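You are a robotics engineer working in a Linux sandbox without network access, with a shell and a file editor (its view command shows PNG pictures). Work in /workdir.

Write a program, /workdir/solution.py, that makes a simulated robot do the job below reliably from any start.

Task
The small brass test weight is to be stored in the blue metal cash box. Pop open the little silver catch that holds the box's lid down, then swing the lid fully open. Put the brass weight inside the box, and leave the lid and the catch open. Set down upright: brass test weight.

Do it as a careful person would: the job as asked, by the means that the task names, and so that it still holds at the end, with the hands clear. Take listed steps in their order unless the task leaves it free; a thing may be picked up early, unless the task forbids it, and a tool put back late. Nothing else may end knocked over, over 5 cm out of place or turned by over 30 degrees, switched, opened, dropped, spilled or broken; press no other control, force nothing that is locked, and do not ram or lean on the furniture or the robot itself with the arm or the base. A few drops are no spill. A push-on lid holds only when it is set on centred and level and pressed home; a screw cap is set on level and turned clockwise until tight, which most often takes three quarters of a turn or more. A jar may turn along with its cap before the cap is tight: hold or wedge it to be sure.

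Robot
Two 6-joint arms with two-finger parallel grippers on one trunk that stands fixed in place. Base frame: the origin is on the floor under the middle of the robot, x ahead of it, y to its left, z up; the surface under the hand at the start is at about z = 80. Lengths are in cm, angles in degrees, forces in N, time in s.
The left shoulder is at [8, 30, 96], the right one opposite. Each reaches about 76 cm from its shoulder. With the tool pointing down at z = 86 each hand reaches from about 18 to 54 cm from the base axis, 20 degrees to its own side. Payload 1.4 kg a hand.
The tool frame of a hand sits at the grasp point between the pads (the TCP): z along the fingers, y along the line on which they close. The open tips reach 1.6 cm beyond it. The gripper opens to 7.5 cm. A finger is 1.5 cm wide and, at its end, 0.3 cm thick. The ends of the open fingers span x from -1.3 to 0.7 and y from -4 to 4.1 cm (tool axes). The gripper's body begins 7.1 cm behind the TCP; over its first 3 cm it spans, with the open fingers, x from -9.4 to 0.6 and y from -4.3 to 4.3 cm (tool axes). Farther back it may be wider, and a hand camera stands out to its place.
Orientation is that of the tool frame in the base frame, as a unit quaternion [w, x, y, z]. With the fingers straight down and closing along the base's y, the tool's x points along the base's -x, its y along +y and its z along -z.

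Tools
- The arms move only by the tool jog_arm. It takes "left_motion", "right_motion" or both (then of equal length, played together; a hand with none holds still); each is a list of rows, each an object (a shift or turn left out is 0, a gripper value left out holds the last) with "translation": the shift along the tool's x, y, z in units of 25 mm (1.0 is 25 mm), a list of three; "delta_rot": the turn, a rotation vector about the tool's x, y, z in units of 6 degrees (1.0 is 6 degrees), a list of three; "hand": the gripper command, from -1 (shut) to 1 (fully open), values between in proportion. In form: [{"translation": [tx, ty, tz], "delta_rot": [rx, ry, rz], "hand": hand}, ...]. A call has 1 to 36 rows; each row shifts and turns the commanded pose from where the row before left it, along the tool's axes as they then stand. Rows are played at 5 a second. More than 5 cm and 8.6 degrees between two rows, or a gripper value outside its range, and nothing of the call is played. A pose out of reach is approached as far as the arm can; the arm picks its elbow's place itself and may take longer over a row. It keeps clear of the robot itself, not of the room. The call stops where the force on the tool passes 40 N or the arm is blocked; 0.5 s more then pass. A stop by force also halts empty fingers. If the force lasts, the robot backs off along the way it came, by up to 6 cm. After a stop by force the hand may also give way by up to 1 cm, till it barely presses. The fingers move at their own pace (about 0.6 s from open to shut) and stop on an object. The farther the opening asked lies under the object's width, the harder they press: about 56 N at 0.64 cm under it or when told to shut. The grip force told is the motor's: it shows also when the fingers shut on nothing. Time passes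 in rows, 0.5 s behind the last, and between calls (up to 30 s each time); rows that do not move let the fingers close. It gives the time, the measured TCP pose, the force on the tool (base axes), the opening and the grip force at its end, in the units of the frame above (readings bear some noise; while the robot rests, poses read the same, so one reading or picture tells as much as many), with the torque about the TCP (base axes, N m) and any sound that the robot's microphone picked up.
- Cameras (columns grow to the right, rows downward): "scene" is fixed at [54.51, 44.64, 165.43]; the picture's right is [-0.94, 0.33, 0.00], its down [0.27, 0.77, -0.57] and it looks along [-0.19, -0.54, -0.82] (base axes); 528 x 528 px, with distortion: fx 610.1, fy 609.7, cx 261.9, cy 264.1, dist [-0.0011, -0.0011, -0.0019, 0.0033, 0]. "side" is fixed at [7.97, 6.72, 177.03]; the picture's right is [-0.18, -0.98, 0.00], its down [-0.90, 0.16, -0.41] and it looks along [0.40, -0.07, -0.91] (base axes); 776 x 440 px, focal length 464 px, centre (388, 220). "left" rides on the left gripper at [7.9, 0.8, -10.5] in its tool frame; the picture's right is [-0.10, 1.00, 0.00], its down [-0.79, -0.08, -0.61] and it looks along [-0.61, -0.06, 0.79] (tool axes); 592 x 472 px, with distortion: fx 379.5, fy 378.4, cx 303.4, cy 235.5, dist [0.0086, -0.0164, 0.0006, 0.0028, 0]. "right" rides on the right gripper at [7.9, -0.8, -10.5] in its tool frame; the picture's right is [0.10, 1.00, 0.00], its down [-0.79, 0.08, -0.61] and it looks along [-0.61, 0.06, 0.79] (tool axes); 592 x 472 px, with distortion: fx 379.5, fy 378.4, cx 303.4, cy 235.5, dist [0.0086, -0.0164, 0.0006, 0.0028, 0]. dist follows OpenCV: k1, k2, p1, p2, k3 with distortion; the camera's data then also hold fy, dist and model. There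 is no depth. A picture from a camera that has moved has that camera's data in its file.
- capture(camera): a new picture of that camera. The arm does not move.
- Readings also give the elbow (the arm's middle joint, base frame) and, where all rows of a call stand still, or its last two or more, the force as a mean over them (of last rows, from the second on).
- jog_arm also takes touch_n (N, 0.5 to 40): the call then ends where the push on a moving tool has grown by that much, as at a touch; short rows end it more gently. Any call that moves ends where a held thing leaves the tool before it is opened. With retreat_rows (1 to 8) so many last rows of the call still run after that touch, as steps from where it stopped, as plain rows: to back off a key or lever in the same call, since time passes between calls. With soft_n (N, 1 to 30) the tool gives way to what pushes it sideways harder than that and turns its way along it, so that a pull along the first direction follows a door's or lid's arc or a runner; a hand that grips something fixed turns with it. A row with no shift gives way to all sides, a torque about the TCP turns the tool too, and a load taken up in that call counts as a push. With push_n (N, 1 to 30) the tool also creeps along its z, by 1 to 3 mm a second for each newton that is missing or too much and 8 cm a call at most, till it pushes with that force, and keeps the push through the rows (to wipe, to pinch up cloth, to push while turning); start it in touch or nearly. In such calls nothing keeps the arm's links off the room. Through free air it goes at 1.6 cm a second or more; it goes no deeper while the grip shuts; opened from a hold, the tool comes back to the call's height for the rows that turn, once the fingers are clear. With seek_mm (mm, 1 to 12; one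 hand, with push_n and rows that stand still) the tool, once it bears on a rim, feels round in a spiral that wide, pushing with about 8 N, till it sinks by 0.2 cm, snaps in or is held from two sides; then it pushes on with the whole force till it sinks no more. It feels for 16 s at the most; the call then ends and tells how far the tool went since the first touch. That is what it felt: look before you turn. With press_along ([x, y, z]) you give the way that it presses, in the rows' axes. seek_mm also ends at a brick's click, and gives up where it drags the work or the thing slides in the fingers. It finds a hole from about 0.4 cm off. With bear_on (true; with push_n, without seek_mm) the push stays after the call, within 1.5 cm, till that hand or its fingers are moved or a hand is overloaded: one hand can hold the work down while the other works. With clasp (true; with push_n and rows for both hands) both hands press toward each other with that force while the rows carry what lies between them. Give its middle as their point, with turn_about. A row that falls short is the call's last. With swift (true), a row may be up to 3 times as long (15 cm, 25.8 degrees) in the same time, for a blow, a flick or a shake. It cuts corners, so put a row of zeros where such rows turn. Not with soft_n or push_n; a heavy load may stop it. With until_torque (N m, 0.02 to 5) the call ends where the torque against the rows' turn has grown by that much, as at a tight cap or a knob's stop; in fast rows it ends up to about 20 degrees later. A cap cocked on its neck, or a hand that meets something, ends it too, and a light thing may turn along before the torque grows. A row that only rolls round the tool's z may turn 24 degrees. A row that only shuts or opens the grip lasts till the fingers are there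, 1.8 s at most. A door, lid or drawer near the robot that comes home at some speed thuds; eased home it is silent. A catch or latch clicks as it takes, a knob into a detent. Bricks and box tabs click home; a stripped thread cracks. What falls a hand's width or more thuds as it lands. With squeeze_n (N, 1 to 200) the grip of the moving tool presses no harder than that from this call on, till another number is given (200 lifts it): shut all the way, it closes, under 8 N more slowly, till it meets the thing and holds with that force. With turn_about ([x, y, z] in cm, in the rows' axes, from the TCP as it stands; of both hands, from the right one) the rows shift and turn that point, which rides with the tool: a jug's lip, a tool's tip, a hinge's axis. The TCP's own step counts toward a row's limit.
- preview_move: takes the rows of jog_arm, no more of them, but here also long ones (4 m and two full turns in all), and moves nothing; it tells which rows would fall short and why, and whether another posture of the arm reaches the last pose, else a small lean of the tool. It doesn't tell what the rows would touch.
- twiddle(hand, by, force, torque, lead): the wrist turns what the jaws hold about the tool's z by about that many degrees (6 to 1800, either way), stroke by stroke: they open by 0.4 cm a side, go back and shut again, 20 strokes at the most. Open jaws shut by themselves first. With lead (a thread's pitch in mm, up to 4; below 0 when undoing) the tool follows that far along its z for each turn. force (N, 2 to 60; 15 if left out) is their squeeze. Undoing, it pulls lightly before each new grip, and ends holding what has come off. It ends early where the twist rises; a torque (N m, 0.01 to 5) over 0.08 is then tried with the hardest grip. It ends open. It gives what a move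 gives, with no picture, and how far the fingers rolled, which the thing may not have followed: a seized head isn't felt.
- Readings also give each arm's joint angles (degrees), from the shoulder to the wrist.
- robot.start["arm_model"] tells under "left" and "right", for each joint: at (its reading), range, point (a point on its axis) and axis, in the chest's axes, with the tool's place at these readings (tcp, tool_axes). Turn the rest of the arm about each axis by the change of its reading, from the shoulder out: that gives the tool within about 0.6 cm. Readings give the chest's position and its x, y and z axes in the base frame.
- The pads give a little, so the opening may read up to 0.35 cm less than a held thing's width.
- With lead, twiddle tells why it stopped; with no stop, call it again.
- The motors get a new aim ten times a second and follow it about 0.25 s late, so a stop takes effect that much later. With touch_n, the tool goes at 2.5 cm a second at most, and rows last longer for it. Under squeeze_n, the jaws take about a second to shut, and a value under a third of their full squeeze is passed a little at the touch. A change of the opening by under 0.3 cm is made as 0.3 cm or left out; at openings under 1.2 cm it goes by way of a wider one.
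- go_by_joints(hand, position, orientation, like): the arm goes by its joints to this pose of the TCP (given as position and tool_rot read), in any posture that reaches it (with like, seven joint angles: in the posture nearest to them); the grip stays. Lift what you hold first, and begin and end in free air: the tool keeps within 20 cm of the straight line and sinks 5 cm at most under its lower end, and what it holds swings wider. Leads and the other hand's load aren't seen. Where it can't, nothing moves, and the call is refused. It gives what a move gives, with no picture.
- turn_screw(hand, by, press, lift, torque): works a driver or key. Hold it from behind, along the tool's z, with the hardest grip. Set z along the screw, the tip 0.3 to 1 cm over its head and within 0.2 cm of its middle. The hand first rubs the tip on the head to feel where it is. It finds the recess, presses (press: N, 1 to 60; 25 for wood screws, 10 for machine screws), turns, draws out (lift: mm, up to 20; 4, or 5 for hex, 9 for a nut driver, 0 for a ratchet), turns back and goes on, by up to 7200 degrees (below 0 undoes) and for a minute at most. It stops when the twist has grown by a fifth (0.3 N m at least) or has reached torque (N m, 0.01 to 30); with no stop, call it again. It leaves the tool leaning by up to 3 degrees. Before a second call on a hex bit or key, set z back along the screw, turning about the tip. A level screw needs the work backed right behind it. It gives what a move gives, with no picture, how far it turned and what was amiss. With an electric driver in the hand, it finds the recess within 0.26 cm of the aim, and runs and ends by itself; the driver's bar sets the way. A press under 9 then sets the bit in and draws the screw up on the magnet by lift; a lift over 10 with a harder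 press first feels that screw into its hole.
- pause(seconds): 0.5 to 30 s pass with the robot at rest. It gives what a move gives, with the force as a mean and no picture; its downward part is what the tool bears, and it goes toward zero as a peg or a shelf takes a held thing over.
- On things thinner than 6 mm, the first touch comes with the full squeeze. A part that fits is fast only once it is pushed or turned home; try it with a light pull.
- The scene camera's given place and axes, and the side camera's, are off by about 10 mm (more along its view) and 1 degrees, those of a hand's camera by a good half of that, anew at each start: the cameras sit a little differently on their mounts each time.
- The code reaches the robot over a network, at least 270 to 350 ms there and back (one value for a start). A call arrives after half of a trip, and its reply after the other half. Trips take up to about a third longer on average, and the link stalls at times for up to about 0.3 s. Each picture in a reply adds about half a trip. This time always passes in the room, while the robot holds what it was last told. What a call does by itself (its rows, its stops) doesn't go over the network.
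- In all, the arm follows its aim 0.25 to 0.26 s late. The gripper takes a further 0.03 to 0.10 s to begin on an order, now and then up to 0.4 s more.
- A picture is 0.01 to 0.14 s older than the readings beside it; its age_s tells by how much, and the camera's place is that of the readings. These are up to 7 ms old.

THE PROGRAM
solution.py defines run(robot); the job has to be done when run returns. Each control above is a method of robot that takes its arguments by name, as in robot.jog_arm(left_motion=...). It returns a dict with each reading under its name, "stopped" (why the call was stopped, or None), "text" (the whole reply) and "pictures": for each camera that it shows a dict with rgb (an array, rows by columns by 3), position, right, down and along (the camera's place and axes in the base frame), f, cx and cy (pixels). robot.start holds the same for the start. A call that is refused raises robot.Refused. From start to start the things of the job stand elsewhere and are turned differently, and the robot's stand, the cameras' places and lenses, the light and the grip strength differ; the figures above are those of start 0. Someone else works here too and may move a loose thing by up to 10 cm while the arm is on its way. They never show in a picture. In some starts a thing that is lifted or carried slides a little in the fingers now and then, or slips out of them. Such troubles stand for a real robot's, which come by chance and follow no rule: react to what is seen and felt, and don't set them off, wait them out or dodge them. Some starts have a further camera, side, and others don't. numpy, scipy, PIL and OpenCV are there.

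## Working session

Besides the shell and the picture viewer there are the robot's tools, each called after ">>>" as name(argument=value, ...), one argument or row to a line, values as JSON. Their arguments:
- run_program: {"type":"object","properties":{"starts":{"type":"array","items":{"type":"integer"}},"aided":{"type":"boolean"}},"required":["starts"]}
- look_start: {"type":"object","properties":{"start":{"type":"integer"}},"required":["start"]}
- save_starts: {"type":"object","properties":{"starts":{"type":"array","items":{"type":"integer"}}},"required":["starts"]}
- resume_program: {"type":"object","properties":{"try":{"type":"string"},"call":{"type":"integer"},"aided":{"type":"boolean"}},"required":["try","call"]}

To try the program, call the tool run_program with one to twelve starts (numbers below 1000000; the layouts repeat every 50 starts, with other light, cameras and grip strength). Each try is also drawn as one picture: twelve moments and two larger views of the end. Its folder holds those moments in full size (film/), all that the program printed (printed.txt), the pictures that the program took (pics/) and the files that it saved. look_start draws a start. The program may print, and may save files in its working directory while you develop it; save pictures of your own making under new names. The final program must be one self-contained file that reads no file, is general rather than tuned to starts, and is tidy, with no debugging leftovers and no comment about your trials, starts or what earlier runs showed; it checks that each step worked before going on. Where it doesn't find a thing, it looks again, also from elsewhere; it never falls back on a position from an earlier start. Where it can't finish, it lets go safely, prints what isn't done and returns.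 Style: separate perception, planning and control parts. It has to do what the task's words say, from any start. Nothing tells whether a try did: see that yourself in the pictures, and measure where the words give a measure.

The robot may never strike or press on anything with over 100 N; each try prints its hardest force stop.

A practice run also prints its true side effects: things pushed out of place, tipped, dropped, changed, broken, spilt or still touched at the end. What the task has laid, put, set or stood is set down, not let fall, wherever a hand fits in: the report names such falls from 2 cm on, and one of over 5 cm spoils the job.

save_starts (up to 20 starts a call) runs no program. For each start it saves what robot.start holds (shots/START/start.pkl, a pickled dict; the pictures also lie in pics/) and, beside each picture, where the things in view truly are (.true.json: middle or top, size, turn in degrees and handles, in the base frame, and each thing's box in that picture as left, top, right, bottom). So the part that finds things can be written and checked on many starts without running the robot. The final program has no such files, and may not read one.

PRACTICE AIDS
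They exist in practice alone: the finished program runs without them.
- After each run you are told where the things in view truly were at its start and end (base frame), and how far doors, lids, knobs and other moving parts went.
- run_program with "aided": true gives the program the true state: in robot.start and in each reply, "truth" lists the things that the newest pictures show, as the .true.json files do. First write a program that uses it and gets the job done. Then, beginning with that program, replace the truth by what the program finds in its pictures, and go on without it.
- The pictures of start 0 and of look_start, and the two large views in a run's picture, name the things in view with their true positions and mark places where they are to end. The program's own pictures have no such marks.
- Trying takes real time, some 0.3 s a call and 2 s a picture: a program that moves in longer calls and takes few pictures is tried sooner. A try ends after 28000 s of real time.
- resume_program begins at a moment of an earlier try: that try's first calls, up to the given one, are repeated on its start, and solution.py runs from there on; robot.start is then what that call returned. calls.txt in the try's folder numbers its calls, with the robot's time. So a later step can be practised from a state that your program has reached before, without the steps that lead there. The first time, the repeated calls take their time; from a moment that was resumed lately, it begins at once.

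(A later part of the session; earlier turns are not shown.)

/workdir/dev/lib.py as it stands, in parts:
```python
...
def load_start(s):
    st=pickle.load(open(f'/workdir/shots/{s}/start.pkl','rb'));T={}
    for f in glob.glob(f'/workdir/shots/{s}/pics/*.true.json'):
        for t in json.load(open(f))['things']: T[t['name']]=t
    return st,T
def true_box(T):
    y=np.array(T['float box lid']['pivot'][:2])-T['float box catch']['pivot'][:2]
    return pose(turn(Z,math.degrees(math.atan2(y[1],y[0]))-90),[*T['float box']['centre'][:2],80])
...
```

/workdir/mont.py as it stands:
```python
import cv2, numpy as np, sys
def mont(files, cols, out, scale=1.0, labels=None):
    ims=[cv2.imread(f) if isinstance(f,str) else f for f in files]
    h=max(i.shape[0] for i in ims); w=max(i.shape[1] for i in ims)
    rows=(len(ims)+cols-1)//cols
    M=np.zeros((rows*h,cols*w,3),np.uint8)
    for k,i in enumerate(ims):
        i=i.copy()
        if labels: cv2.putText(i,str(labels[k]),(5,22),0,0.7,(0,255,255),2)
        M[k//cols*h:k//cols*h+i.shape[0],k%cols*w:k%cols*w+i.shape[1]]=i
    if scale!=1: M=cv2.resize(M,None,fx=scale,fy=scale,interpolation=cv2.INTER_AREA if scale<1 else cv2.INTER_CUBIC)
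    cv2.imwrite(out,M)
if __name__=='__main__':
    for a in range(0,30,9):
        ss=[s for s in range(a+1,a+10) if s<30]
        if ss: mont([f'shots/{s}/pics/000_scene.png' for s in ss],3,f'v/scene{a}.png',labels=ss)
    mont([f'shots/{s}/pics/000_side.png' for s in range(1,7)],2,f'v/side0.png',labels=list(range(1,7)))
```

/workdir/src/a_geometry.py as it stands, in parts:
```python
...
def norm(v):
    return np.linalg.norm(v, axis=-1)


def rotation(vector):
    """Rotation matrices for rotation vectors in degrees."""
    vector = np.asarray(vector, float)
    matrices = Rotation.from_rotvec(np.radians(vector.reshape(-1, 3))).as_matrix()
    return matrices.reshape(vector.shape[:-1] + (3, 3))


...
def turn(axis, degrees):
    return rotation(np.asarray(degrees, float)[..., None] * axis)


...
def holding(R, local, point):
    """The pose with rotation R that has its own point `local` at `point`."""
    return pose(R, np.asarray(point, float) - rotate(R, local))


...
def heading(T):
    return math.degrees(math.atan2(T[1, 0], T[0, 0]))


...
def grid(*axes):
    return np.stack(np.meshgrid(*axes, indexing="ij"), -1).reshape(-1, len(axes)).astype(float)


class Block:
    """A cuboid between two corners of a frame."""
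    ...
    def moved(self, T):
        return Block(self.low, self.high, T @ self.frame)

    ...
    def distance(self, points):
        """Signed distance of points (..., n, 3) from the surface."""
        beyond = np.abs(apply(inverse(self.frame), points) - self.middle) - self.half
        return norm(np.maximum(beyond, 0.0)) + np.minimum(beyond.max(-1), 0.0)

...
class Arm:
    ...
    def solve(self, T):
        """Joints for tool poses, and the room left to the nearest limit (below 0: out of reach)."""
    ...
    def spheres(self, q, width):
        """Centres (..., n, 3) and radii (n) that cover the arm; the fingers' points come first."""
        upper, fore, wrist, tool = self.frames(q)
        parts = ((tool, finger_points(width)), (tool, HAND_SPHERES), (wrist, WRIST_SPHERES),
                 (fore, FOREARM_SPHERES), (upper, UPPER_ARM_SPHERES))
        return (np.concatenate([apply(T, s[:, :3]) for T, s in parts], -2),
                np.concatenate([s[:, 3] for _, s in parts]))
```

```bash
cd /workdir; cat src/b_perception.py; cat dev/lib.py
```

```text
# ======================================================================================
# Perception
# ======================================================================================

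TABLE = 80.0
# One finger's outline as its hand camera sees it, from the pad's plane: back edge, then slanted edge.
FINGER_OUTLINE = (np.array([(0.65, 2.38, -6.68), (0.68, 2.34, -4.94), (0.67, 0.75, -1.11), (0.70, 0.26, 1.55)]),
                  np.array([(0.68, 0.0, 1.55), (-0.40, 0.0, 1.55), (-1.70, 0.02, 0.21), (-5.76, 0.31, -4.19)]))


def camera_pose(picture):
    axes = np.stack([picture["right"], picture["down"], picture["along"]], 1)
    return pose(Rotation.from_matrix(axes).as_matrix(), picture["position"])


def nudge(T, change, centre):
    """T shifted by change[:3] and turned by change[3:] about a point, all in its outer frame."""
    change = np.asarray(change, float)
    return holding(rotation(change[..., 3:]), centre, centre + change[..., :3]) @ T


class View:
    """A picture with its camera. Points are given in the camera's frame unless a pose comes with them."""

    def __init__(self, picture, name):
        self.name, self.rgb, self.frame = name, np.asarray(picture["rgb"]), camera_pose(picture)
        self.focal = np.array([picture["f"], picture.get("fy", picture["f"])], float)
        self.centre = np.array([picture["cx"], picture["cy"]], float)
        self.distortion = np.array(picture.get("dist", np.zeros(5)), float)
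        self.size = np.array(self.rgb.shape[1::-1])
        self.colour = np.log(cv2.GaussianBlur(self.rgb.astype(np.float32), (0, 0), 0.8) + 16.0)
        self.blue = self.colour[..., 2] - 0.7 * self.colour[..., 0] - 0.3 * self.colour[..., 1]
        self.free = np.ones(self.rgb.shape[:2], np.uint8)

    def project(self, points, T=None):
        points = points if T is None else apply(T, points)
        depth = points[..., 2:]
        x, y = np.moveaxis(np.clip(points[..., :2] / np.maximum(depth, 0.5), -20, 20), -1, 0)
        k1, k2, p1, p2, k3 = self.distortion
        r = np.minimum(x * x + y * y, 1.5)
        gain = 1 + r * (k1 + r * (k2 + r * k3))
        near = r < 1.5
        bent = np.stack([x * gain + near * (2 * p1 * x * y + p2 * (r + 2 * x * x)),
                         y * gain + near * (p1 * (r + 2 * y * y) + 2 * p2 * x * y)], -1)
        return bent * self.focal + self.centre

    def rays(self, pixels):
        """Directions in the camera's frame."""
        matrix = np.array([[self.focal[0], 0, self.centre[0]], [0, self.focal[1], self.centre[1]], [0, 0, 1]])
        flat = cv2.undistortPoints(np.asarray(pixels, float).reshape(-1, 1, 2), matrix, self.distortion)[:, 0]
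        return unit(np.c_[flat, np.ones(len(flat))]).reshape(np.shape(pixels)[:-1] + (3,))

    def nearest(self, image, pixels):
        index = np.clip(np.rint(pixels), 0, self.size - 1).astype(np.intp)
        return image[index[..., 1], index[..., 0]]

    def shows(self, pixels):
        inside = ((pixels > 2) & (pixels < self.size - 3)).all(-1)
        return inside & (self.nearest(self.free, pixels) > 0)

    def smooth(self, pixels):
        where = [pixels[..., 1], pixels[..., 0]]
        return np.stack([map_coordinates(self.colour[..., c], where, order=1, mode="nearest") for c in range(3)], -1)

    def fill(self, image, points, value):
        """Paints the convex outline of some points."""
        hull = cv2.convexHull(np.rint(self.project(points) * 16).astype(np.int32))
        cv2.fillConvexPoly(image, hull, value, shift=4)

    def cover_spheres(self, centres, radii):
        for centre, radius in zip(centres, radii):
            if centre[2] > radius + 1.0:
                pixel = self.project(centre)
                cv2.circle(self.free, tuple(int(v) for v in pixel), int(radius * self.focal[0] / centre[2]) + 1, 0, -1)

    def cover_hand(self, mount, width):
        """Masks the gripper that carries this camera."""
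        back = inverse(mount)
        for sign in (-1, 1):
            sections = [[(x, sign * (width / 2 + y), z) for x in (slant, FINGER_BACK) for y in (-0.1, thick)]
                        for z, slant, thick in FINGER]
            for near, far in zip(sections, sections[1:]):
                self.fill(self.free, apply(back, near + far), 0)
        self.fill(self.free, apply(back, grid((-9.4, 0.9), (-max(4.4, width / 2 + 2.4), max(4.4, width / 2 + 2.4)),
                                              (-10.0, -6.8))), 0)
        self.free = cv2.erode(self.free, np.ones((9, 9), np.uint8))


class Outline:
    """Sample points on the edges of a model, each with its edge's direction and a step into the part."""

    def __init__(self, points, along, inward, rim):
        self.points, self.along, self.inward, self.rim = points, along, inward, rim

    def __len__(self):
        return len(self.points)

    def pick(self, chosen):
        return Outline(self.points[chosen], self.along[chosen], self.inward[chosen], self.rim[chosen])

    def in_picture(self, view, T):
        """Pixels of the points, and unit normals that point out of the part."""
        pixels = view.project(self.points, T)
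        along = unit(view.project(self.points + 0.05 * self.along, T) - pixels)
        normals = along[..., ::-1] * (-1, 1)
        inward = view.project(self.points + 0.05 * self.inward, T) - pixels
        return pixels, np.where((normals * inward).sum(-1, keepdims=True) > 0, -normals, normals)


def block_outline(blocks, eye, spacing, hiders=()):
    """The edges of blocks that an eye sees; `rim` marks those with nothing of the blocks behind them."""
    found = []
    for block in blocks:
        local, R = at(inverse(block.frame), eye) - block.middle, block.frame[:3, :3]
        for a, sb, sc in itertools.product(range(3), (-1, 1), (-1, 1)):
            b, c = (a + 1) % 3, (a + 2) % 3
            facing = int(local[b] * sb > block.half[b]) + int(local[c] * sc > block.half[c])
            count = round(2 * block.half[a] / spacing)
            if facing and count:
                points = np.zeros((count, 3))
                points[:, a] = ((np.arange(count) + 0.5) / count * 2 - 1) * block.half[a]
                points[:, b], points[:, c] = sb * block.half[b], sc * block.half[c]
                inward = -sb * R[:, b] - sc * R[:, c]
                found.append(np.c_[apply(block.frame, points + block.middle), np.tile(R[:, a], (count, 1)),
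                                   np.tile(inward, (count, 1)), np.full(count, facing == 1)])
    table = np.concatenate(found)
    outline = Outline(table[:, :3], table[:, 3:6], table[:, 6:9], table[:, 9] > 0)
    hidden = np.zeros(len(outline), bool)
    beyond = eye + 3.0 * (outline.points - 0.1 * outline.inward - eye)
    for block in tuple(blocks) + tuple(hiders):
        hidden |= block.grown(-0.03).hides(eye, outline.points)
    for block in blocks:
        outline.rim &= ~block.hides(eye, beyond)
    return outline.pick(~hidden)


def find_edges(view, pixels, normals, reach):
    """The strongest colour step within `reach` pixels along each normal: its offset and its size."""
    steps = np.arange(-reach - 1.0, reach + 1.01, 0.5)
    profile = view.smooth(pixels[:, None] + steps[:, None] * normals[:, None])
    size = norm(profile[:, 4:] - profile[:, :-4])
    best = np.clip((size * (1 - 0.35 * (steps[2:-2] / reach) ** 2)).argmax(1), 1, size.shape[1] - 2)
    before, peak, after = (size[np.arange(len(best)), best + k] for k in (-1, 0, 1))
    fraction = np.clip((before - after) / np.minimum(before + after - 2 * peak, -1e-6) / 2, -1, 1)
    return steps[2:-2][best] + 0.5 * fraction, np.where(peak >= np.maximum(before, after) * 0.9, peak, 0.0)


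def align(view, outline, place, x, spread, reaches=(5, 3, 2, 2)):
    """Fits the numbers x, of which `place` makes the outline's pose, to the picture's edges.

    The prior of x is 0 with the given spread. Returns x, its covariance, and the share of the
    outline in view that lies on an edge.
    """
    x = np.array(x, float)
    for reach in reaches:
        pixels, normals = outline.in_picture(view, place(x))
        offsets, sizes = find_edges(view, pixels, normals, reach)
        shown = view.shows(pixels)
        trust = shown * np.clip((sizes - 0.04) / 0.12, 0, 1)
        targets = pixels + offsets[:, None] * normals
        for _ in range(3):
            tried = view.project(outline.points, place(x + np.r_[[np.zeros(len(x))], 1e-3 * np.eye(len(x))]))
            errors = ((tried - targets) * normals).sum(-1)
            slopes = (errors[1:] - errors[0]) / 1e-3
            weights = trust / (1 + (errors[0] / (0.35 * reach)) ** 2) / 4.0
            information = (slopes * weights) @ slopes.T + np.diag(1.0 / spread ** 2)
            x -= np.linalg.solve(information, slopes @ (weights * errors[0]) + x / spread ** 2)
    support = (trust * (np.abs(errors[0]) < 1.3)).sum() / max(shown.sum(), 0.25 * len(outline))
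    return x, np.linalg.inv(information), support


def calibrate_mount(views, mount, width):
    """Where a hand camera truly sits, from the fingers in its pictures. Returns the pose and its support."""
    rows = []
    for sign, (edge, inward) in itertools.product((-1, 1), zip(FINGER_OUTLINE, (-Y, Y))):
        for a, b in zip(edge, edge[1:]):
            count = max(4, round(3.5 * norm(b - a)))
            for share in (np.arange(count) + 0.5) / count:
                if (a + share * (b - a))[2] > -5.6:
                    row = np.array([a + share * (b - a) + width / 2 * Y, unit(b - a), inward])
                    rows.append(row * (1, sign, 1))
    points, along, inward = np.moveaxis(np.array(rows), 1, 0)
    outline = Outline(points, along, inward, np.ones(len(points), bool))

    def place(x):
        return inverse(nudge(mount, x, mount[:3, 3]))

    shifts = np.c_[grid(*[np.arange(-2.1, 2.11, 0.15)] * 3), np.zeros((29 ** 3, 3))]
    sparse = outline.pick(slice(None, None, 3))
    best = (mount, 0.0)
    for view in views:
        normals = 4.0 * sparse.in_picture(view, inverse(mount))[1]
        pixels = view.project(sparse.points, place(shifts))
        light = view.colour[..., 2]
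        step = view.nearest(light, pixels + normals) - view.nearest(light, pixels - normals)
        x = shifts[np.clip(step, -0.3, 0.5).sum(-1).argmax()]
        x, _, support = align(view, outline, place, x, np.array([0.6] * 3 + [0.4] * 3), (7, 5, 3, 2, 2))
        if support > best[1]:
            best = (inverse(place(x)), support)
    return best


def box_blocks(lid):
    """What shows of the box at a lid angle."""
    return (SHUT_BOX,) if lid < 1.0 else (BODY, LID.moved(lid_frame(lid)))


def box_contrast(view, outline, T, gap):
    """How well the poses T put the box's outline between blue and less blue, and its creases on steps."""
    pixels, normals = outline.in_picture(view, T)
    inner, outer = pixels - gap * normals, pixels + gap * normals
    bluer = np.clip((view.nearest(view.blue, inner) - view.nearest(view.blue, outer)) / 0.2, -0.5, 1)
    step = np.clip(norm(view.nearest(view.colour, inner) - view.nearest(view.colour, outer)) / 0.4, 0, 1)
    score = np.where(outline.rim, 0.75 * bluer + 0.25 * step, 0.5 * step)
    return (np.where(view.shows(inner) & view.shows(outer), score, 0.25)).mean(-1)


def distinct(candidates, scores, count, apart):
    """The best candidates that differ by more than `apart` in some number."""
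    kept = []
    for index in np.argsort(-scores)[:3000]:
        if all((np.abs(candidates[index] - other) > apart).any() for other in kept):
            kept.append(candidates[index])
            if len(kept) == count:
                break
    return np.array(kept)


class BoxFit:
    """A pose of the box in a camera's frame, with its covariance about `centre` and its quality."""

    def __init__(self, view, relative, covariance, support, contrast):
        self.view, self.relative, self.covariance = view, relative, covariance
        self.support, self.contrast = support, contrast
        self.quality = support + contrast

    def is_good(self):
        return self.support > 0.5 and self.contrast > 0.33


def fit_box(view, camera, box, lid, loose, slack, centre):
    """Finds the box near the pose `box`, as seen from about the pose `camera`.

    `loose` is how far the box may be off on the table (cm, degrees), and `slack` how far the
    camera may be off (cm, degrees) about the point `centre`.
    """
    spread = np.array([slack[0]] * 3 + [slack[1]] * 3 + [loose[0], loose[0], loose[1]])

    def place(x):
        moved = pose(turn(Z, x[..., 8]), box[:3, 3] + x[..., 6:9] * (1, 1, 0)) @ pose(box[:3, :3])
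        return inverse(nudge(camera, x[..., :6], centre)) @ moved

    def outline_at(x, spacing):
        return block_outline(box_blocks(lid), inverse(place(x))[:3, 3], spacing)

    random = np.random.default_rng(1)
    outline = outline_at(np.zeros(9), 3.0)
    scale = view.focal[0] / max(norm(place(np.zeros(9))[:3, 3]), 15.0)
    crowd = random.normal(size=(3000, 9)) * spread * 1.3
    for gap, width in ((1.0, 0.35), (0.7, 0.2), (0.45, 0.12), (0.3, 0.07), (0.2, 0.04)):
        scores = box_contrast(view, outline, place(crowd), max(2.0, gap * scale))
        scores -= 0.004 * ((crowd / spread) ** 2).sum(-1)
        parents = crowd[np.argsort(-scores)[:int(200 * gap)]]
        crowd = parents[random.integers(len(parents), size=1200)] + random.normal(size=(1200, 9)) * spread * width
    fits = []
    for x in distinct(parents, -np.arange(len(parents)), 5, 0.25 * spread):
        outline = outline_at(x, 0.5)
        x, covariance, support = align(view, outline, place, x, spread, (8, 5, 3, 2, 2))
        T = place(x)
        fits.append(BoxFit(view, T, camera_covariance(place, x, covariance, at(inverse(camera), centre)), support,
                           box_contrast(view, outline, T, 3.0)))
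    return max(fits, key=lambda fit: fit.quality)


def camera_covariance(place, x, covariance, point):
    """Covariance of a point that rides with the camera, and of the camera's turn, in the box's frame."""
    cameras = inverse(place(x + np.r_[[np.zeros(len(x))], 1e-3 * np.eye(len(x))]))
    slopes = np.c_[at(cameras[1:], point) - at(cameras[0], point),
                   rotation_vector(cameras[1:, :3, :3] @ cameras[0, :3, :3].T)] / 1e-3
    return slopes.T @ covariance @ slopes


def level(T):
    return pose(turn(Z, heading(T)), (T[0, 3], T[1, 3], TABLE))


def search_box(view, camera):
    """Looks all over the counter for the shut box. Its front and back are not told apart."""
    places = grid(np.arange(20.0, 95.0, 1.5), np.arange(-55.0, 55.0, 1.5), (TABLE,))
    back = inverse(camera)
    core = view.project(places[:, None] + grid((-4, 0, 4), (-4, 0, 4), (6,)), back)
    blue = np.where(view.shows(core), view.nearest(view.blue, core), 0.0).mean(-1)
    places = places[np.argsort(-blue)[:500]]
    guesses, scores = [], []
    for yaw in np.arange(0.0, 180.0, 6.0):
        boxes = pose(turn(Z, yaw), places)
        outline = block_outline((SHUT_BOX,), at(inverse(boxes[0]), camera[:3, 3]), 3.0)
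        guesses.append(np.c_[places, np.full(len(places), yaw)])
        scores.append(box_contrast(view, outline, back @ boxes, 1.2 * view.focal[0] / norm(camera[:3, 3] - places[0])))
    fits = [fit_box(view, camera, pose(turn(Z, guess[3]), guess[:3]), 0.0, (1.2, 5.0), (0.8, 0.8), guess[:3])
            for guess in distinct(np.concatenate(guesses), np.concatenate(scores), 3, np.array([3, 3, 1, 15]))]
    return max(fits, key=lambda fit: fit.quality)


def standing_box(camera, relative):
    """The level pose on the table that looks from the camera like the pose `relative`."""
    box = camera @ relative
    eye, middle = camera[:3, 3], at(box, (0, 0, 6))
    ray = middle - eye
    point = eye + ray * (TABLE + 6 - eye[2]) / ray[2]
    return level(pose(box[:3, :3], (point + middle) / 2))


def edge_support(view, T, blocks, hiders, spacing=0.25):
    """The share of some blocks' edges that the picture shows, and how many points of them are in view."""
    outline = block_outline(blocks, inverse(T)[:3, 3], spacing, hiders)
    pixels, normals = outline.in_picture(view, T)
    shown = view.shows(pixels)
    if not shown.any():
        return 0.0, 0
    _, sizes = find_edges(view, pixels[shown], normals[shown], 1.5)
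    return float(np.clip((sizes - 0.05) / 0.25, 0, 1).mean()), int(shown.sum())


def facing_evidence(view, relative):
    """Above 0 where the tab and the catch show on the side that the pose calls the front."""
    votes = []
    for T in (relative, relative @ pose(turn(Z, 180.0))):
        parts = [edge_support(view, T, blocks, (SHUT_BOX,)) for blocks in ((TAB,), (HOOK_BAR, WING))]
        votes.append(sum((share - 0.35) * min(1.0, count / 25) for share, count in parts))
    return votes[0] - votes[1]
import sys,pickle,json,glob,os,time; sys.path.insert(0,'/workdir'); sys.path.insert(0,'/workdir/dev')
os.environ.setdefault('OMP_NUM_THREADS','1'); os.environ.setdefault('OPENBLAS_NUM_THREADS','1')
for _f in sorted(glob.glob('/workdir/src/*.py')): exec(compile(open(_f).read(),_f,'exec'))
from mont import mont
np.set_printoptions(suppress=True,precision=2,linewidth=200)
def load_start(s):
    st=pickle.load(open(f'/workdir/shots/{s}/start.pkl','rb'));T={}
    for f in glob.glob(f'/workdir/shots/{s}/pics/*.true.json'):
        for t in json.load(open(f))['things']: T[t['name']]=t
    return st,T
def true_box(T):
    y=np.array(T['float box lid']['pivot'][:2])-T['float box catch']['pivot'][:2]
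    return pose(turn(Z,math.degrees(math.atan2(y[1],y[0]))-90),[*T['float box']['centre'][:2],80])
def read_pose(r,h):
    w,x,y,z=r[h+'_tool_rot']; return pose(Rotation.from_quat([x,y,z,w]).as_matrix(),r[h+'_position'])
def show(view,T=None,blocks=(),k=1,mask=True):
    im=cv2.resize((255*(view.rgb[...,::-1]/255)**.75).astype(np.uint8),None,fx=k,fy=k,interpolation=cv2.INTER_CUBIC)
    if mask: cv2.drawContours(im,[c*k for c in cv2.findContours(1-view.free,cv2.RETR_LIST,cv2.CHAIN_APPROX_NONE)[0]],-1,(0,0,255),1)
    if T is not None:
        o=block_outline(blocks,inverse(T)[:3,3],.4)
        for u,r in zip(view.project(o.points,T),o.rim): cv2.circle(im,tuple(int((v+.5)*k) for v in u),1,(0,255,255) if r else (0,255,0),-1)
    return im
```

```bash
cd /workdir; cat dev/feas.py; cat dev/base0.py; cat dev/e3.py; cat dev/t_box.py; cat mont.py
```

```text
from lib import *
st,_=load_start(0);arms={h:Arm(st,h) for h in SIDES}
def clear(arm,q,w,blocks):
    P,r=arm.spheres(q,w);d=np.min([b.distance(P) for b in blocks]+[P[...,2]-80],0)-r
    return d[...,r==0].min(-1),d[...,r>0].min(-1)
A=np.arange(0,106,7.5)
def lidplan(B):
    best={}
    for h,arm in arms.items():
        for fam,base,w in [('F',0,.8),('F',180,.8),('E',90,5),('E',270,5)]:
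            G=np.arange(-70,71,10.)
            R=turn(Z,base)@np.diag([-1.,1,-1])@turn(Y,G)
            T=holding(R,[0.0,0,0.7],[6.5,-7,9.35])
            W=B@lid_frame(A)[:,None]@T[None]
            q,room=arm.solve(W)
            ok=room>3
            for i,a in enumerate(A):
                f,b=clear(arm,q[i],w,[BODY.moved(B),LID.moved(B@lid_frame(a))]);ok[i]&=(f>0)&(b>.8)
            for mode in('rigid','pivot'):
                reach=ok[0];amax=-1 if not reach.any() else 0
                for i in range(1,len(A)):
                    if mode=='pivot': reach=reach|np.r_[reach[1:],False]|np.r_[False,reach[:-1]]
                    reach=reach&ok[i]
                    if reach.any():amax=A[i]
                k=h[0]+fam+mode[0];best[k]=max(best.get(k,-1),amax)
    return best
for s in range(38):
    _,T=load_start(s);B=true_box(T);b=lidplan(B)
    tilts=grid(np.arange(-60,61,5.),np.arange(-60,61,5.));tilts=tilts[norm(tilts)<=60]
    R=(rotation(np.c_[tilts,np.zeros(len(tilts))])[:,None]@np.diag([-1.,1,-1])@turn(Z,np.arange(0,360,15.))[None]).reshape(-1,3,3)
    W=B@holding(R,TIP,[-1.2,-10,5.2]);out=[]
    for h,arm in arms.items():
        q,room=arm.solve(W);ok=room>3
        lean=np.degrees(np.arctan2(-R[:,1,2],-R[:,2,2]))
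        out.append(round(lean[ok].min()) if ok.any() else None)
    print(s,B[:2,3],round(heading(B)),'lean',out,'best',max(b.values()),' '.join(f'{k}{v:.0f}' for k,v in b.items() if v>=min(max(b.values())-10,95)))
import math, time, pickle
import numpy as np
import cv2
from scipy.spatial.transform import Rotation

def unit(v):
    v=np.asarray(v,float); return v/np.linalg.norm(v)
def rot(axis,deg):
    return Rotation.from_rotvec(unit(axis)*math.radians(deg)).as_matrix()
def pose(R=None,p=None):
    T=np.eye(4)
    if R is not None: T[:3,:3]=R
    if p is not None: T[:3,3]=p
    return T
def quat_to_R(q): return Rotation.from_quat([q[1],q[2],q[3],q[0]]).as_matrix()
def R_to_quat(R):
    x,y,z,w=Rotation.from_matrix(R).as_quat(); return [float(w),float(x),float(y),float(z)]
def rotvec(R): return np.degrees(Rotation.from_matrix(R).as_rotvec())
def tool_pose(r,h): return pose(quat_to_R(r[h+'_tool_rot']),r[h+'_position'])
def tool_R(z,x):
    z=unit(z); x=np.asarray(x,float); x=unit(x-z*(x@z)); return np.stack([x,np.cross(z,x),z],1)
def interp(A,B,step=3.0,turn=7.0):
    d=B[:3,3]-A[:3,3]; w=rotvec(A[:3,:3].T@B[:3,:3])
    n=max(1,int(math.ceil(max(np.linalg.norm(d)/step,np.linalg.norm(w)/turn))))
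    return [pose(A[:3,:3]@Rotation.from_rotvec(np.radians(w)*k/n).as_matrix(),A[:3,3]+d*k/n) for k in range(1,n+1)]
def rows_of(A,path,hand=None):
    rows=[]
    for B in path:
        row={'translation':(A[:3,:3].T@(B[:3,3]-A[:3,3])/2.5).tolist(),'delta_rot':(rotvec(A[:3,:3].T@B[:3,:3])/6).tolist()}
        if hand is not None: row['hand']=hand
        rows.append(row); A=B
    return rows
def truth(r): return {t['name']:t for t in (r['truth']['things'] if isinstance(r['truth'],dict) else r['truth'])}
def run(robot):
    r=robot.start; h='right'
    B=pose(rot([0,0,1],-88.8),np.array([44.6,-3.2,80])-[-0.13,0.29,0])
    Bi=np.linalg.inv(B)
    st={'aim':tool_pose(r,h),'r':r}
    def show(tag,r):
        T=Bi@tool_pose(r,h); A=Bi@st['aim']; t=truth(r) if 'truth' in r else {}
        g=lambda n,k:t.get(n,{}).get(k)
        print(tag,'tip',np.round((T@[0,0,1.55,1])[:3],2),'err',np.round(T[:3,3]-A[:3,3],2),'F',np.round(Bi[:3,:3]@r[h+'_wrist_force'],0),'w',r[h+'_width'],r['stopped'] or '','catch',g('float box catch','now'),'lid',g('float box lid','now'),*g('float box','centre')[:2],g('float box','yaw'),[l for l in r['text'].split('\n') if 'sound' in l or 'hear' in l])
    def go(tag,T,hand=None,step=3,quiet=False,**kw):
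        path=interp(st['aim'],T,step) if T.ndim==2 else list(T)
        rows=rows_of(st['aim'],path,hand); r=robot.jog_arm(right_motion=rows,**kw); st['aim']=path[-1]; st['r']=r
        if not quiet: show(tag,r)
        return r
    def tip(R,p): return B@pose(R,np.array(p)-R@[0,0,1.55])
    def settle(T,n=2):
        for k in range(n):
            M=tool_pose(st['r'],h); A=st['aim'].copy(); A[:3,3]+=T[:3,3]-M[:3,3]; go(' settle',A)
    def shift(tag,d,**kw):
        A=st['aim'].copy(); A[:3,3]+=B[:3,:3]@d; return go(tag,A,**kw)
    go('up',pose(st['aim'][:3,:3],[36,-25,96]))
    R=tool_R([0,0.5,-1],[0,-1,0])
    go('over',tip(R,[0,-8.5,12]),-1)
    T=tip(R,[0,-8.5,9.6]); go('down',T); settle(T,1)
    shift('press',[0,0,-1.4])
    for k in range(4): shift('drag',[-0.5,0,-0.05*k])
    robot.capture(camera='right')
    shift('up',[0,0,2]); shift('right',[0.4,-0.7,0]); shift('down',[0,0,-1.7])
    for k in range(7): shift('down',[-0.4+0.04*k,0,-0.4])
    robot.capture(camera='right')
    shift('up',[0,-1,7]); robot.capture(camera='right')
    R=tool_R([0,0.5,-1],[0,-1,0])
    go('over',tip(R,[6.5,-7,14]),0.7)
    T=B@pose(R,[6.5,-7.3,10.1]); go('down',T); settle(T,2)
    robot.capture(camera='right')
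    go('grip',st['aim'],-1,squeeze_n=15)
    G=st['aim']
    def L(a): return B@pose(p=[0,8,7.8])@pose(rot([1,0,0],-a))@pose(p=[0,-8,-7.8])@Bi
    def P(a): return pose(G[:3,:3],(L(a)@G)[:3,3])
    for a0,a1 in [(0,5),(5,10),(10,20),(20,30),(30,45)]:
        go('lift',np.array([P(a) for a in np.linspace(a0,a1,4)[1:]]))
    robot.capture(camera='right'); robot.capture(camera='side')
    go('open',st['aim'],0.7); 
    for k in range(2): go('wait',st['aim'])
    robot.capture(camera='scene')
from lib import *
rel={}
for s in range(38):
    st,T=load_start(s);B=true_box(T);arms=[Arm(st,h) for h in SIDES];line_=f'{s}'
    for c in ('scene','side'):
        v=View(st['pictures'][c],c)
        for a in arms:
            P,r=a.spheres(np.array(st[a.side+'_joint angles'])[MOVING_JOINTS],7.5); v.cover_spheres(apply(inverse(v.frame),P),r+1)
        t=time.time();f=search_box(v,v.frame);e=facing_evidence(v,f.relative)
        R=f.relative if e>0 else f.relative@pose(turn(Z,180.));b=standing_box(v.frame,R);rel[s,c]=R
        line_+=f' | sup {f.support:.2f} con {f.contrast:.2f} ev {abs(e):.2f} err {(b[:2,3]-B[:2,3]).round(1)} {wrap(heading(b)-heading(B)):.1f} {time.time()-t:.1f}s'
    for h in SIDES:
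        v=View(st['pictures'][h],h);M=inverse(read_pose(st,h))@v.frame;m,sup=calibrate_mount([v],M,7.5);line_+=f' {sup:.2f}'
    print(line_,flush=True)
pickle.dump(rel,open('dev/rel.pkl','wb'))
import cv2, numpy as np, sys
def mont(files, cols, out, scale=1.0, labels=None):
    ims=[cv2.imread(f) if isinstance(f,str) else f for f in files]
    h=max(i.shape[0] for i in ims); w=max(i.shape[1] for i in ims)
    rows=(len(ims)+cols-1)//cols
    M=np.zeros((rows*h,cols*w,3),np.uint8)
    for k,i in enumerate(ims):
        i=i.copy()
        if labels: cv2.putText(i,str(labels[k]),(5,22),0,0.7,(0,255,255),2)
        M[k//cols*h:k//cols*h+i.shape[0],k%cols*w:k%cols*w+i.shape[1]]=i
    if scale!=1: M=cv2.resize(M,None,fx=scale,fy=scale,interpolation=cv2.INTER_AREA if scale<1 else cv2.INTER_CUBIC)
    cv2.imwrite(out,M)
if __name__=='__main__':
    for a in range(0,30,9):
        ss=[s for s in range(a+1,a+10) if s<30]
        if ss: mont([f'shots/{s}/pics/000_scene.png' for s in ss],3,f'v/scene{a}.png',labels=ss)
    mont([f'shots/{s}/pics/000_side.png' for s in range(1,7)],2,f'v/side0.png',labels=list(range(1,7)))
```

```bash
cd /workdir; time python3 dev/feas.py; python3 - <<'E'
import sys; sys.path.insert(0,'dev')
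from lib import *
for s in (0,4):
    st,T=load_start(s)
    for k,v in T.items(): print(s,k,v)
print(st['arm_model']['right'])
print([k for k in st])
E
```

```text
0 [44.6 -3.2] -89 lean [-60, -60] best 52.5 rEr52 rEp52
1 [54.1 -2.7] -28 lean [-51, -60] best 30.0 rEr30 rEp30
2 [ 42.1 -10.2] -108 lean [-60, -60] best 60.0 rFr52 rFp52 rEr60 rEp60
3 [46.  -3.6] -84 lean [-60, -60] best 52.5 rEr52 rEp52
4 [63.4  2.5] 11 lean [-7, -57] best -1 lFr-1 lFp-1 lEr-1 lEp-1 rFr-1 rFp-1 rEr-1 rEp-1
5 [61.2 -3.6] 162 lean [-54, 0] best 105.0 lFr105 lFp105 rFr105 rFp105
6 [61.5  0.3] -48 lean [-57, -60] best 22.5 rEr22 rEp22
7 [ 52.1 -16.7] -37 lean [-43, -60] best 37.5 rEr38 rEp38
8 [ 54.8 -19.9] 56 lean [None, -29] best 97.5 rFr98 rFp98
9 [ 54.5 -12.7] 99 lean [15, 17] best 105.0 lFr105 lFp105 rEp105
10 [ 58.6 -18.1] 83 lean [None, 17] best -1 lFr-1 lFp-1 lEr-1 lEp-1 rFr-1 rFp-1 rEr-1 rEp-1
11 [58.7 -8.1] -157 lean [-60, -54] best 105.0 rFr105 rFp105
12 [54.6 -6.6] 82 lean [27, 0] best -1 lFr-1 lFp-1 lEr-1 lEp-1 rFr-1 rFp-1 rEr-1 rEp-1
13 [44.9  4.1] 12 lean [-29, -60] best 105.0 lFr98 lFp98 lEp105
14 [53.7 -8. ] -166 lean [-60, -51] best 105.0 rFr105 rFp105
15 [51.8 -8.5] -61 lean [-57, -60] best 45.0 rEr45 rEp45
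16 [ 58.5 -11.1] 55 lean [None, -29] best -1 lFr-1 lFp-1 lEr-1 lEp-1 rFr-1 rFp-1 rEr-1 rEp-1
17 [ 58.5 -12.7] -123 lean [-60, -60] best 75.0 rFr75 rFp75
18 [46.3  9. ] -168 lean [-60, -29] best 105.0 rFr105 rFp105 rEp105
19 [58.  -9.3] 130 lean [-33, 22] best 105.0 lFr105 lFp105 rEp105
20 [46.4 -2. ] -100 lean [-60, -60] best 60.0 rFr60 rFp60 rEr52 rEp52
21 [56.2 -9.6] 153 lean [-54, -7] best 105.0 lFr105 lFp105 rFr98 rFp98 rEp105
22 [ 64.3 -10.7] 156 lean [-47, 0] best 105.0 lFr98 lFp98 rFr105 rFp105
23 [ 47.7 -16.5] 163 lean [-60, -43] best 105.0 rFr98 rFp98 rEp105
24 [ 60.6 -11.5] 157 lean [-54, -7] best 105.0 lFr105 lFp105 rFr105 rFp105 rEp105
25 [ 57.5 -16.1] 76 lean [None, 0] best -1 lFr-1 lFp-1 lEr-1 lEp-1 rFr-1 rFp-1 rEr-1 rEp-1
26 [ 58.7 -15.4] 6 lean [None, -57] best 22.5 rFr22 rFp22
27 [ 50.3 -20.1] 118 lean [-29, 0] best 105.0 lFr105 lFp105 rEp105
28 [43.  -8.8] -76 lean [-60, -60] best 52.5 rEr52 rEp52
29 [ 58.3 -12.4] 110 lean [15, 30] best 105.0 lFr105 lFp105 rEp105
30 [ 49.5 -22.8] 133 lean [-43, -22] best 105.0 lFr105 lFp105 rEp105
31 [ 53.4 -11.4] 71 lean [41, -15] best -1 lFr-1 lFp-1 lEr-1 lEp-1 rFr-1 rFp-1 rEr-1 rEp-1
32 [54.9 -5.4] 7 lean [0, -60] best 15.0 rFr15 rFp15
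33 [56.8 -7.1] 94 lean [22, 22] best -1 lFr-1 lFp-1 lEr-1 lEp-1 rFr-1 rFp-1 rEr-1 rEp-1
34 [48.6 -7.3] 27 lean [20, -57] best 90.0 rFr90 rFp90
35 [ 53.4 -12.4] -132 lean [-60, -60] best 90.0 rFr90 rFp90
36 [62.4 -0.8] 52 lean [50, -29] best -1 lFr-1 lFp-1 lEr-1 lEp-1 rFr-1 rFp-1 rEr-1 rEp-1
37 [49.4  5.4] -62 lean [-60, -60] best 37.5 lFr30 lFp30 lEr30 lEp30 rEr38 rEp38
0 float box catch {'name': 'float box catch', 'centre': [35.6, -3.1, 85.5], 'handles': [[34.8, -3.4, 84.8]], 'moves': 'turns', 'axis': [-1.0, -0.02, 0.0], 'pivot': [36.1, -3.4, 84.8], 'now': 0.0, 'shut_open': [0.0, 80.0]}
0 float box lid {'name': 'float box lid', 'centre': [44.4, -3.4, 87.9], 'handles': [[37.7, -9.8, 89.3]], 'moves': 'turns', 'axis': [-0.02, 1.0, 0.0], 'pivot': [52.6, -3.0, 87.8], 'now': -0.0, 'shut_open': [0.0, 105.0]}
0 brass test weight {'name': 'brass test weight', 'centre': [58.6, 17.6, 83.0], 'size': [3.9, 3.9, 6.1], 'yaw': -93.0, 'tilt': 0, 'foot_top_z': [80.0, 86.1]}
0 float box {'name': 'float box', 'centre': [44.6, -3.2, 83.7], 'size': [24.0, 16.0, 7.5], 'yaw': -89.0, 'tilt': 0, 'foot_top_z': [80.0, 87.5], 'box': [-5, 284, 32, 383]}
0 print key {'name': 'print key', 'centre': [71.5, 33.0, 85.8], 'handles': [[71.5, 33.0, 86.2]], 'moves': 'slides', 'axis': [0.0, 0.0, -1.0], 'now': -0.0, 'shut_open': [0.0, 0.4]}
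0 onion key {'name': 'onion key', 'centre': [71.5, 39.4, 85.8], 'handles': [[71.5, 39.4, 86.2]], 'moves': 'slides', 'axis': [0.0, 0.0, -1.0], 'now': -0.0, 'shut_open': [0.0, 0.4]}
0 scale power switch {'name': 'scale power switch', 'centre': [73.8, 25.8, 85.8], 'handles': [[74.8, 25.8, 86.0]], 'moves': 'turns', 'axis': [0.0, -1.0, 0.0], 'pivot': [73.8, 25.8, 85.6], 'now': -9.0, 'shut_open': [9.0, -9.0]}
0 lime key {'name': 'lime key', 'centre': [71.5, 44.0, 85.8], 'handles': [[71.5, 44.0, 86.2]], 'moves': 'slides', 'axis': [0.0, 0.0, -1.0], 'now': -0.0, 'shut_open': [0.0, 0.4]}
0 tare key {'name': 'tare key', 'centre': [75.9, 34.0, 85.8], 'handles': [[75.9, 34.0, 86.2]], 'moves': 'slides', 'axis': [0.0, 0.0, -1.0], 'now': -0.0, 'shut_open': [0.0, 0.4]}
0 avocado key {'name': 'avocado key', 'centre': [71.5, 48.6, 85.8], 'handles': [[71.5, 48.6, 86.2]], 'moves': 'slides', 'axis': [0.0, 0.0, -1.0], 'now': -0.0, 'shut_open': [0.0, 0.4]}
0 label printer {'name': 'label printer', 'centre': [74.6, 17.1, 83.6], 'size': [7.8, 18.4, 7.2], 'yaw': -90.0, 'tilt': 0, 'foot_top_z': [80.0, 87.2], 'box': [206, 426, 245, 462]}
0 chilli key {'name': 'chilli key', 'centre': [75.9, 39.4, 85.8], 'handles': [[75.9, 39.4, 86.2]], 'moves': 'slides', 'axis': [0.0, 0.0, -1.0], 'now': -0.0, 'shut_open': [0.0, 0.4]}
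0 cucumber key {'name': 'cucumber key', 'centre': [75.9, 44.0, 85.8], 'handles': [[75.9, 44.0, 86.2]], 'moves': 'slides', 'axis': [0.0, 0.0, -1.0], 'now': -0.0, 'shut_open': [0.0, 0.4]}
0 tomato key {'name': 'tomato key', 'centre': [75.9, 48.6, 85.8], 'handles': [[75.9, 48.6, 86.2]], 'moves': 'slides', 'axis': [0.0, 0.0, -1.0], 'now': -0.0, 'shut_open': [0.0, 0.4]}
0 label roll lid {'name': 'label roll lid', 'centre': [79.5, 17.1, 87.6], 'handles': [[76.7, 17.1, 88.7]], 'moves': 'turns', 'axis': [0.0, 1.0, 0.0], 'pivot': [83.8, 17.1, 87.5], 'now': -0.0, 'shut_open': [0.0, 105.0]}
4 float box catch {'name': 'float box catch', 'centre': [64.8, -6.4, 85.5], 'handles': [[65.3, -7.1, 84.8]], 'moves': 'turns', 'axis': [0.19, -0.98, 0.0], 'pivot': [65.0, -5.8, 84.8], 'now': 0.0, 'shut_open': [0.0, 80.0]}
4 float box lid {'name': 'float box lid', 'centre': [63.6, 2.3, 87.9], 'handles': [[71.1, -3.1, 89.3]], 'moves': 'turns', 'axis': [-0.98, -0.19, 0.0], 'pivot': [61.9, 10.4, 87.8], 'now': -0.0, 'shut_open': [0.0, 105.0], 'box': [-4, 441, 65, 484]}
4 brass test weight {'name': 'brass test weight', 'centre': [54.6, 33.2, 83.0], 'size': [3.9, 3.9, 6.1], 'yaw': -60.0, 'tilt': 0, 'foot_top_z': [80.0, 86.1], 'box': [339, 300, 403, 387]}
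4 float box {'name': 'float box', 'centre': [63.4, 2.5, 83.7], 'size': [24.0, 16.0, 7.5], 'yaw': 11.0, 'tilt': 0, 'foot_top_z': [80.0, 87.5], 'box': [-5, 304, 121, 485]}
4 print key {'name': 'print key', 'centre': [76.5, 43.0, 85.8], 'handles': [[76.5, 43.0, 86.2]], 'moves': 'slides', 'axis': [0.0, 0.0, -1.0], 'now': -0.0, 'shut_open': [0.0, 0.4]}
4 scale power switch {'name': 'scale power switch', 'centre': [78.8, 35.8, 85.8], 'handles': [[79.8, 35.8, 86.0]], 'moves': 'turns', 'axis': [0.0, -1.0, 0.0], 'pivot': [78.8, 35.8, 85.6], 'now': -9.0, 'shut_open': [9.0, -9.0]}
4 label printer {'name': 'label printer', 'centre': [79.6, 27.1, 83.6], 'size': [7.8, 18.4, 7.2], 'yaw': -90.0, 'tilt': 0, 'foot_top_z': [80.0, 87.2]}
4 onion key {'name': 'onion key', 'centre': [76.5, 49.4, 85.8], 'handles': [[76.5, 49.4, 86.2]], 'moves': 'slides', 'axis': [0.0, 0.0, -1.0], 'now': -0.0, 'shut_open': [0.0, 0.4]}
4 tare key {'name': 'tare key', 'centre': [80.9, 44.0, 85.8], 'handles': [[80.9, 44.0, 86.2]], 'moves': 'slides', 'axis': [0.0, 0.0, -1.0], 'now': -0.0, 'shut_open': [0.0, 0.4]}
4 lime key {'name': 'lime key', 'centre': [76.5, 54.0, 85.8], 'handles': [[76.5, 54.0, 86.2]], 'moves': 'slides', 'axis': [0.0, 0.0, -1.0], 'now': -0.0, 'shut_open': [0.0, 0.4]}
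4 label roll lid {'name': 'label roll lid', 'centre': [84.5, 27.1, 87.6], 'handles': [[81.7, 27.1, 88.7]], 'moves': 'turns', 'axis': [0.0, 1.0, 0.0], 'pivot': [88.8, 27.1, 87.5], 'now': -0.0, 'shut_open': [0.0, 105.0]}
{'at': [-0.34, 26.7, 0.0, 93.37, 59.66, 90.47, -0.3], 'range': [[-148.0, 173.0], [-88.0, 118.0], [0.0, 0.0], [2.0, 175.0], [-88.0, 88.0], [2.0, 178.0], [-118.0, 118.0]], 'point': [[6.0, -30.0, -4.09], [8.0, -30.01, 0.0], [8.0, -30.01, 0.0], [19.86, -30.08, 23.58], [44.07, -30.22, 16.5], [48.06, -30.25, 9.12], [44.12, -30.25, 5.57]], 'axis': [[0.0, 0.0, 1.0], [0.0058, 1.0, 0.0], [0.0, 0.0, 0.0], [0.0058, 1.0, 0.0], [0.0058, 1.0, 0.0], [-1.0, 0.0058, -0.0047], [0.0047, -0.0083, -1.0]], 'slides': [False, False, False, False, False, False, False], 'tcp': [39.78, -30.36, -7.55], 'tool_axes': [[-1.0, 0.0005, -0.0047], [0.0006, 1.0, -0.0083], [0.0047, -0.0083, -1.0]]}
['stopped', 'text', 'time', 'left_position', 'left_tool_rot', 'left_wrist_force', 'left_wrist_torque', 'left_width', 'left_grip_force', 'left_joint angles', 'left_elbow', 'right_position', 'right_tool_rot', 'right_wrist_force', 'right_wrist_torque', 'right_width', 'right_grip_force', 'right_joint angles', 'right_elbow', 'chest position', 'chest axes', 'pictures', 'arm_model']
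real	0m6.471s
user	0m6.067s
sys	0m0.124s
```

View /workdir/start0/pics/000_scene.png

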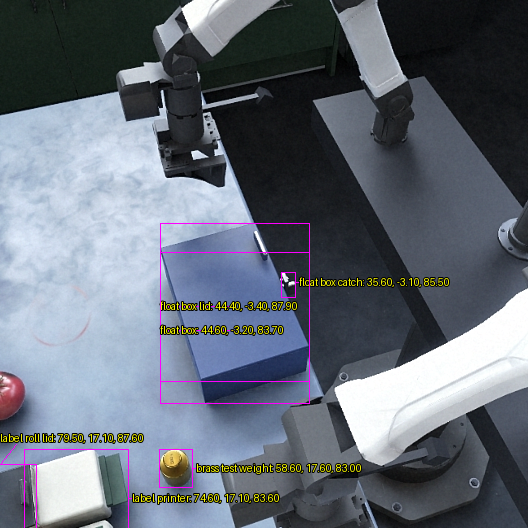

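```bash
cd /workdir; cat > dev/feas2.py <<'E'
from lib import *
st,_=load_start(0);arms={h:Arm(st,h) for h in SIDES}
CHEST=Block((-12,-42,80),(14,42,90))
def clear(arm,q,w,blocks):
    P,r=arm.spheres(q,w);d=np.min([b.distance(P) for b in blocks]+[P[...,2]-80],0)-r
    return d[...,r==0].min(-1),d[...,r>0].min(-1)
tilts=grid(np.arange(-100,101,4.),np.arange(-100,101,4.));tilts=tilts[norm(tilts)<=100]
RR=(rotation(np.c_[tilts,np.zeros(len(tilts))])[:,None]@np.diag([-1.,1,-1])@turn(Z,np.arange(0,360,6.))[None]).reshape(-1,3,3)
print(len(RR))
def ok(B,arm,R,local,p,w,blocks,fm=0.0):
    q,room=arm.solve(B@holding(R,local,p));i=np.flatnonzero(room>3);good=np.zeros(len(R),bool)
    for j in np.array_split(i,max(1,len(i)//1500)):
        if len(j):
            f,b=clear(arm,q[j],w,blocks);good[j]=(f>fm)&(b>.8)
    return good
for s in range(38):
    _,T=load_start(s);B=true_box(T);bl=[SHUT_BOX.moved(B),CHEST];out=f'{s} {B[:2,3]} {heading(B):.0f} '
    for h,arm in arms.items():
        out+=' |'+h[0]
        for name,ax,local,ps,w in [('E',0,[0,0,.8],[[6.5,-7,9.4]],5),('F',1,[0,0,.8],[[4.7,-7,9.4],[8.3,-7,9.4]],.8),('P',0,[0.1,0,1.2],[[0,-8.8,7.7]],.6)]:
            d=np.degrees(np.arccos(np.abs(RR[:,ax,1]).clip(0,1)));m=d<30;best=99
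            for p in ps:
                g=ok(B,arm,RR[m],local,p,w,bl)
                if g.any():best=min(best,d[m][g].min())
            out+=f' {name}{best:2.0f}'
        inc=np.degrees(np.arcsin(-RR[:,2,2]));m=(inc<62)&(RR[:,1,2]>-.3)
        m&=(np.arange(len(RR))%2==0)
        g=ok(B,arm,RR[m],TIP,[0,-8.7,6.6],0,bl,-.05)
        out+=f' hook {inc[m][g].min() if g.any() else 99:3.0f} n{g.sum():5d}'
    print(out,flush=True)
E
time python3 dev/feas2.py
```

```text
117660
0 [44.6 -3.2] -89  |l E 0 F 0 P 0 hook   4 n 5279 |r E 0 F 0 P 0 hook   5 n 5821
1 [54.1 -2.7] -28  |l E99 F 0 P16 hook  -4 n 1598 |r E 0 F 0 P 0 hook  -1 n 6114
2 [ 42.1 -10.2] -108  |l E 0 F 0 P 0 hook   6 n 5432 |r E 0 F 0 P 0 hook   5 n 4990
3 [46.  -3.6] -84  |l E 0 F 0 P 0 hook   4 n 5161 |r E 0 F 0 P 0 hook   2 n 6101
4 [63.4  2.5] 11  |l E99 F26 P99 hook  99 n    0 |r E99 F15 P19 hook  -4 n 2314
5 [61.2 -3.6] 162  |l E12 F 0 P22 hook  -4 n 2114 |r E 0 F 0 P99 hook  99 n    0
6 [61.5  0.3] -48  |l E23 F 0 P12 hook  -4 n 2858 |r E 0 F 8 P 0 hook  -4 n 6782
7 [ 52.1 -16.7] -37  |l E99 F16 P99 hook  -3 n  480 |r E 0 F 0 P 0 hook   1 n 5895
8 [ 54.8 -19.9] 56  |l E99 F99 P99 hook  99 n    0 |r E 0 F 0 P 4 hook   3 n  285
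9 [ 54.5 -12.7] 99  |l E 8 F 0 P99 hook  99 n    0 |r E 0 F11 P16 hook  99 n    0
10 [ 58.6 -18.1] 83  |l E99 F28 P99 hook  99 n    0 |r E 0 F15 P99 hook  99 n    0
11 [58.7 -8.1] -157  |l E 0 F 0 P 0 hook  -4 n 5578 |r E 4 F 0 P15 hook  -4 n 2162
12 [54.6 -6.6] 82  |l E 0 F 9 P99 hook  99 n    0 |r E 0 F11 P16 hook  99 n    0
13 [44.9  4.1] 12  |l E 0 F 0 P 0 hook   6 n  489 |r E 0 F 0 P 0 hook  -1 n 4602
14 [53.7 -8. ] -166  |l E 0 F 0 P 0 hook  -3 n 5498 |r E 0 F 0 P 8 hook  -3 n 1912
15 [51.8 -8.5] -61  |l E14 F 0 P 7 hook  -4 n 3395 |r E 0 F 0 P 0 hook   2 n 6487
16 [ 58.5 -11.1] 55  |l E99 F99 P99 hook  99 n    0 |r E21 F 4 P16 hook  -2 n  195
17 [ 58.5 -12.7] -123  |l E 0 F16 P 0 hook  -4 n 6578 |r E 0 F 0 P 0 hook  -3 n 4961
18 [46.3  9. ] -168  |l E 0 F 0 P 0 hook   1 n 5278 |r E 0 F 0 P16 hook  -2 n  267
19 [58.  -9.3] 130  |l E11 F 0 P99 hook  -2 n  312 |r E 0 F12 P99 hook  99 n    0
20 [46.4 -2. ] -100  |l E 0 F 0 P 0 hook   4 n 6112 |r E 0 F 0 P 0 hook   5 n 5331
21 [56.2 -9.6] 153  |l E13 F 0 P23 hook  -4 n 2032 |r E 0 F 0 P16 hook  29 n    8
22 [ 64.3 -10.7] 156  |l E21 F 0 P99 hook  -3 n  877 |r E 0 F 0 P99 hook  99 n    0
23 [ 47.7 -16.5] 163  |l E 0 F 0 P 0 hook  -4 n 3805 |r E 0 F 0 P 0 hook   1 n 1245
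24 [ 60.6 -11.5] 157  |l E14 F 0 P27 hook  -4 n 1598 |r E 0 F 0 P27 hook  25 n    6
25 [ 57.5 -16.1] 76  |l E99 F30 P99 hook  99 n    0 |r E 0 F 8 P16 hook  99 n    0
26 [ 58.7 -15.4] 6  |l E99 F99 P99 hook  99 n    0 |r E21 F 0 P10 hook  -4 n 3036
27 [ 50.3 -20.1] 118  |l E27 F 0 P99 hook   1 n  105 |r E 0 F 4 P 0 hook  38 n   15
28 [43.  -8.8] -76  |l E 0 F 0 P 0 hook   8 n 3810 |r E 0 F 0 P 0 hook   3 n 5700
29 [ 58.3 -12.4] 110  |l E29 F 0 P99 hook  99 n    0 |r E 0 F25 P99 hook  99 n    0
30 [ 49.5 -22.8] 133  |l E27 F 0 P99 hook  -3 n  838 |r E 0 F 0 P 0 hook  17 n  263
31 [ 53.4 -11.4] 71  |l E99 F19 P99 hook  99 n    0 |r E 0 F 0 P12 hook  17 n   66
32 [54.9 -5.4] 7  |l E99 F19 P99 hook  99 n    0 |r E11 F 0 P 0 hook  -3 n 3789
33 [56.8 -7.1] 94  |l E 4 F 0 P99 hook  99 n    0 |r E 0 F19 P99 hook  99 n    0
34 [48.6 -7.3] 27  |l E 4 F20 P99 hook  99 n    0 |r E11 F 0 P 0 hook  -1 n 2998
35 [ 53.4 -12.4] -132  |l E 0 F14 P 0 hook  -3 n 6861 |r E 0 F 0 P 0 hook  -1 n 4528
36 [62.4 -0.8] 52  |l E99 F99 P99 hook  99 n    0 |r E99 F16 P99 hook   8 n   37
37 [49.4  5.4] -62  |l E 0 F 0 P 0 hook  -0 n 4826 |r E 0 F 0 P 0 hook  -1 n 6741/workdir/dev/feas2.py:26: RuntimeWarning: invalid value encountered in arcsin
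  inc=np.degrees(np.arcsin(-RR[:,2,2]));m=(inc<62)&(RR[:,1,2]>-.3)

real	0m55.462s
user	0m51.104s
sys	0m2.950s
```

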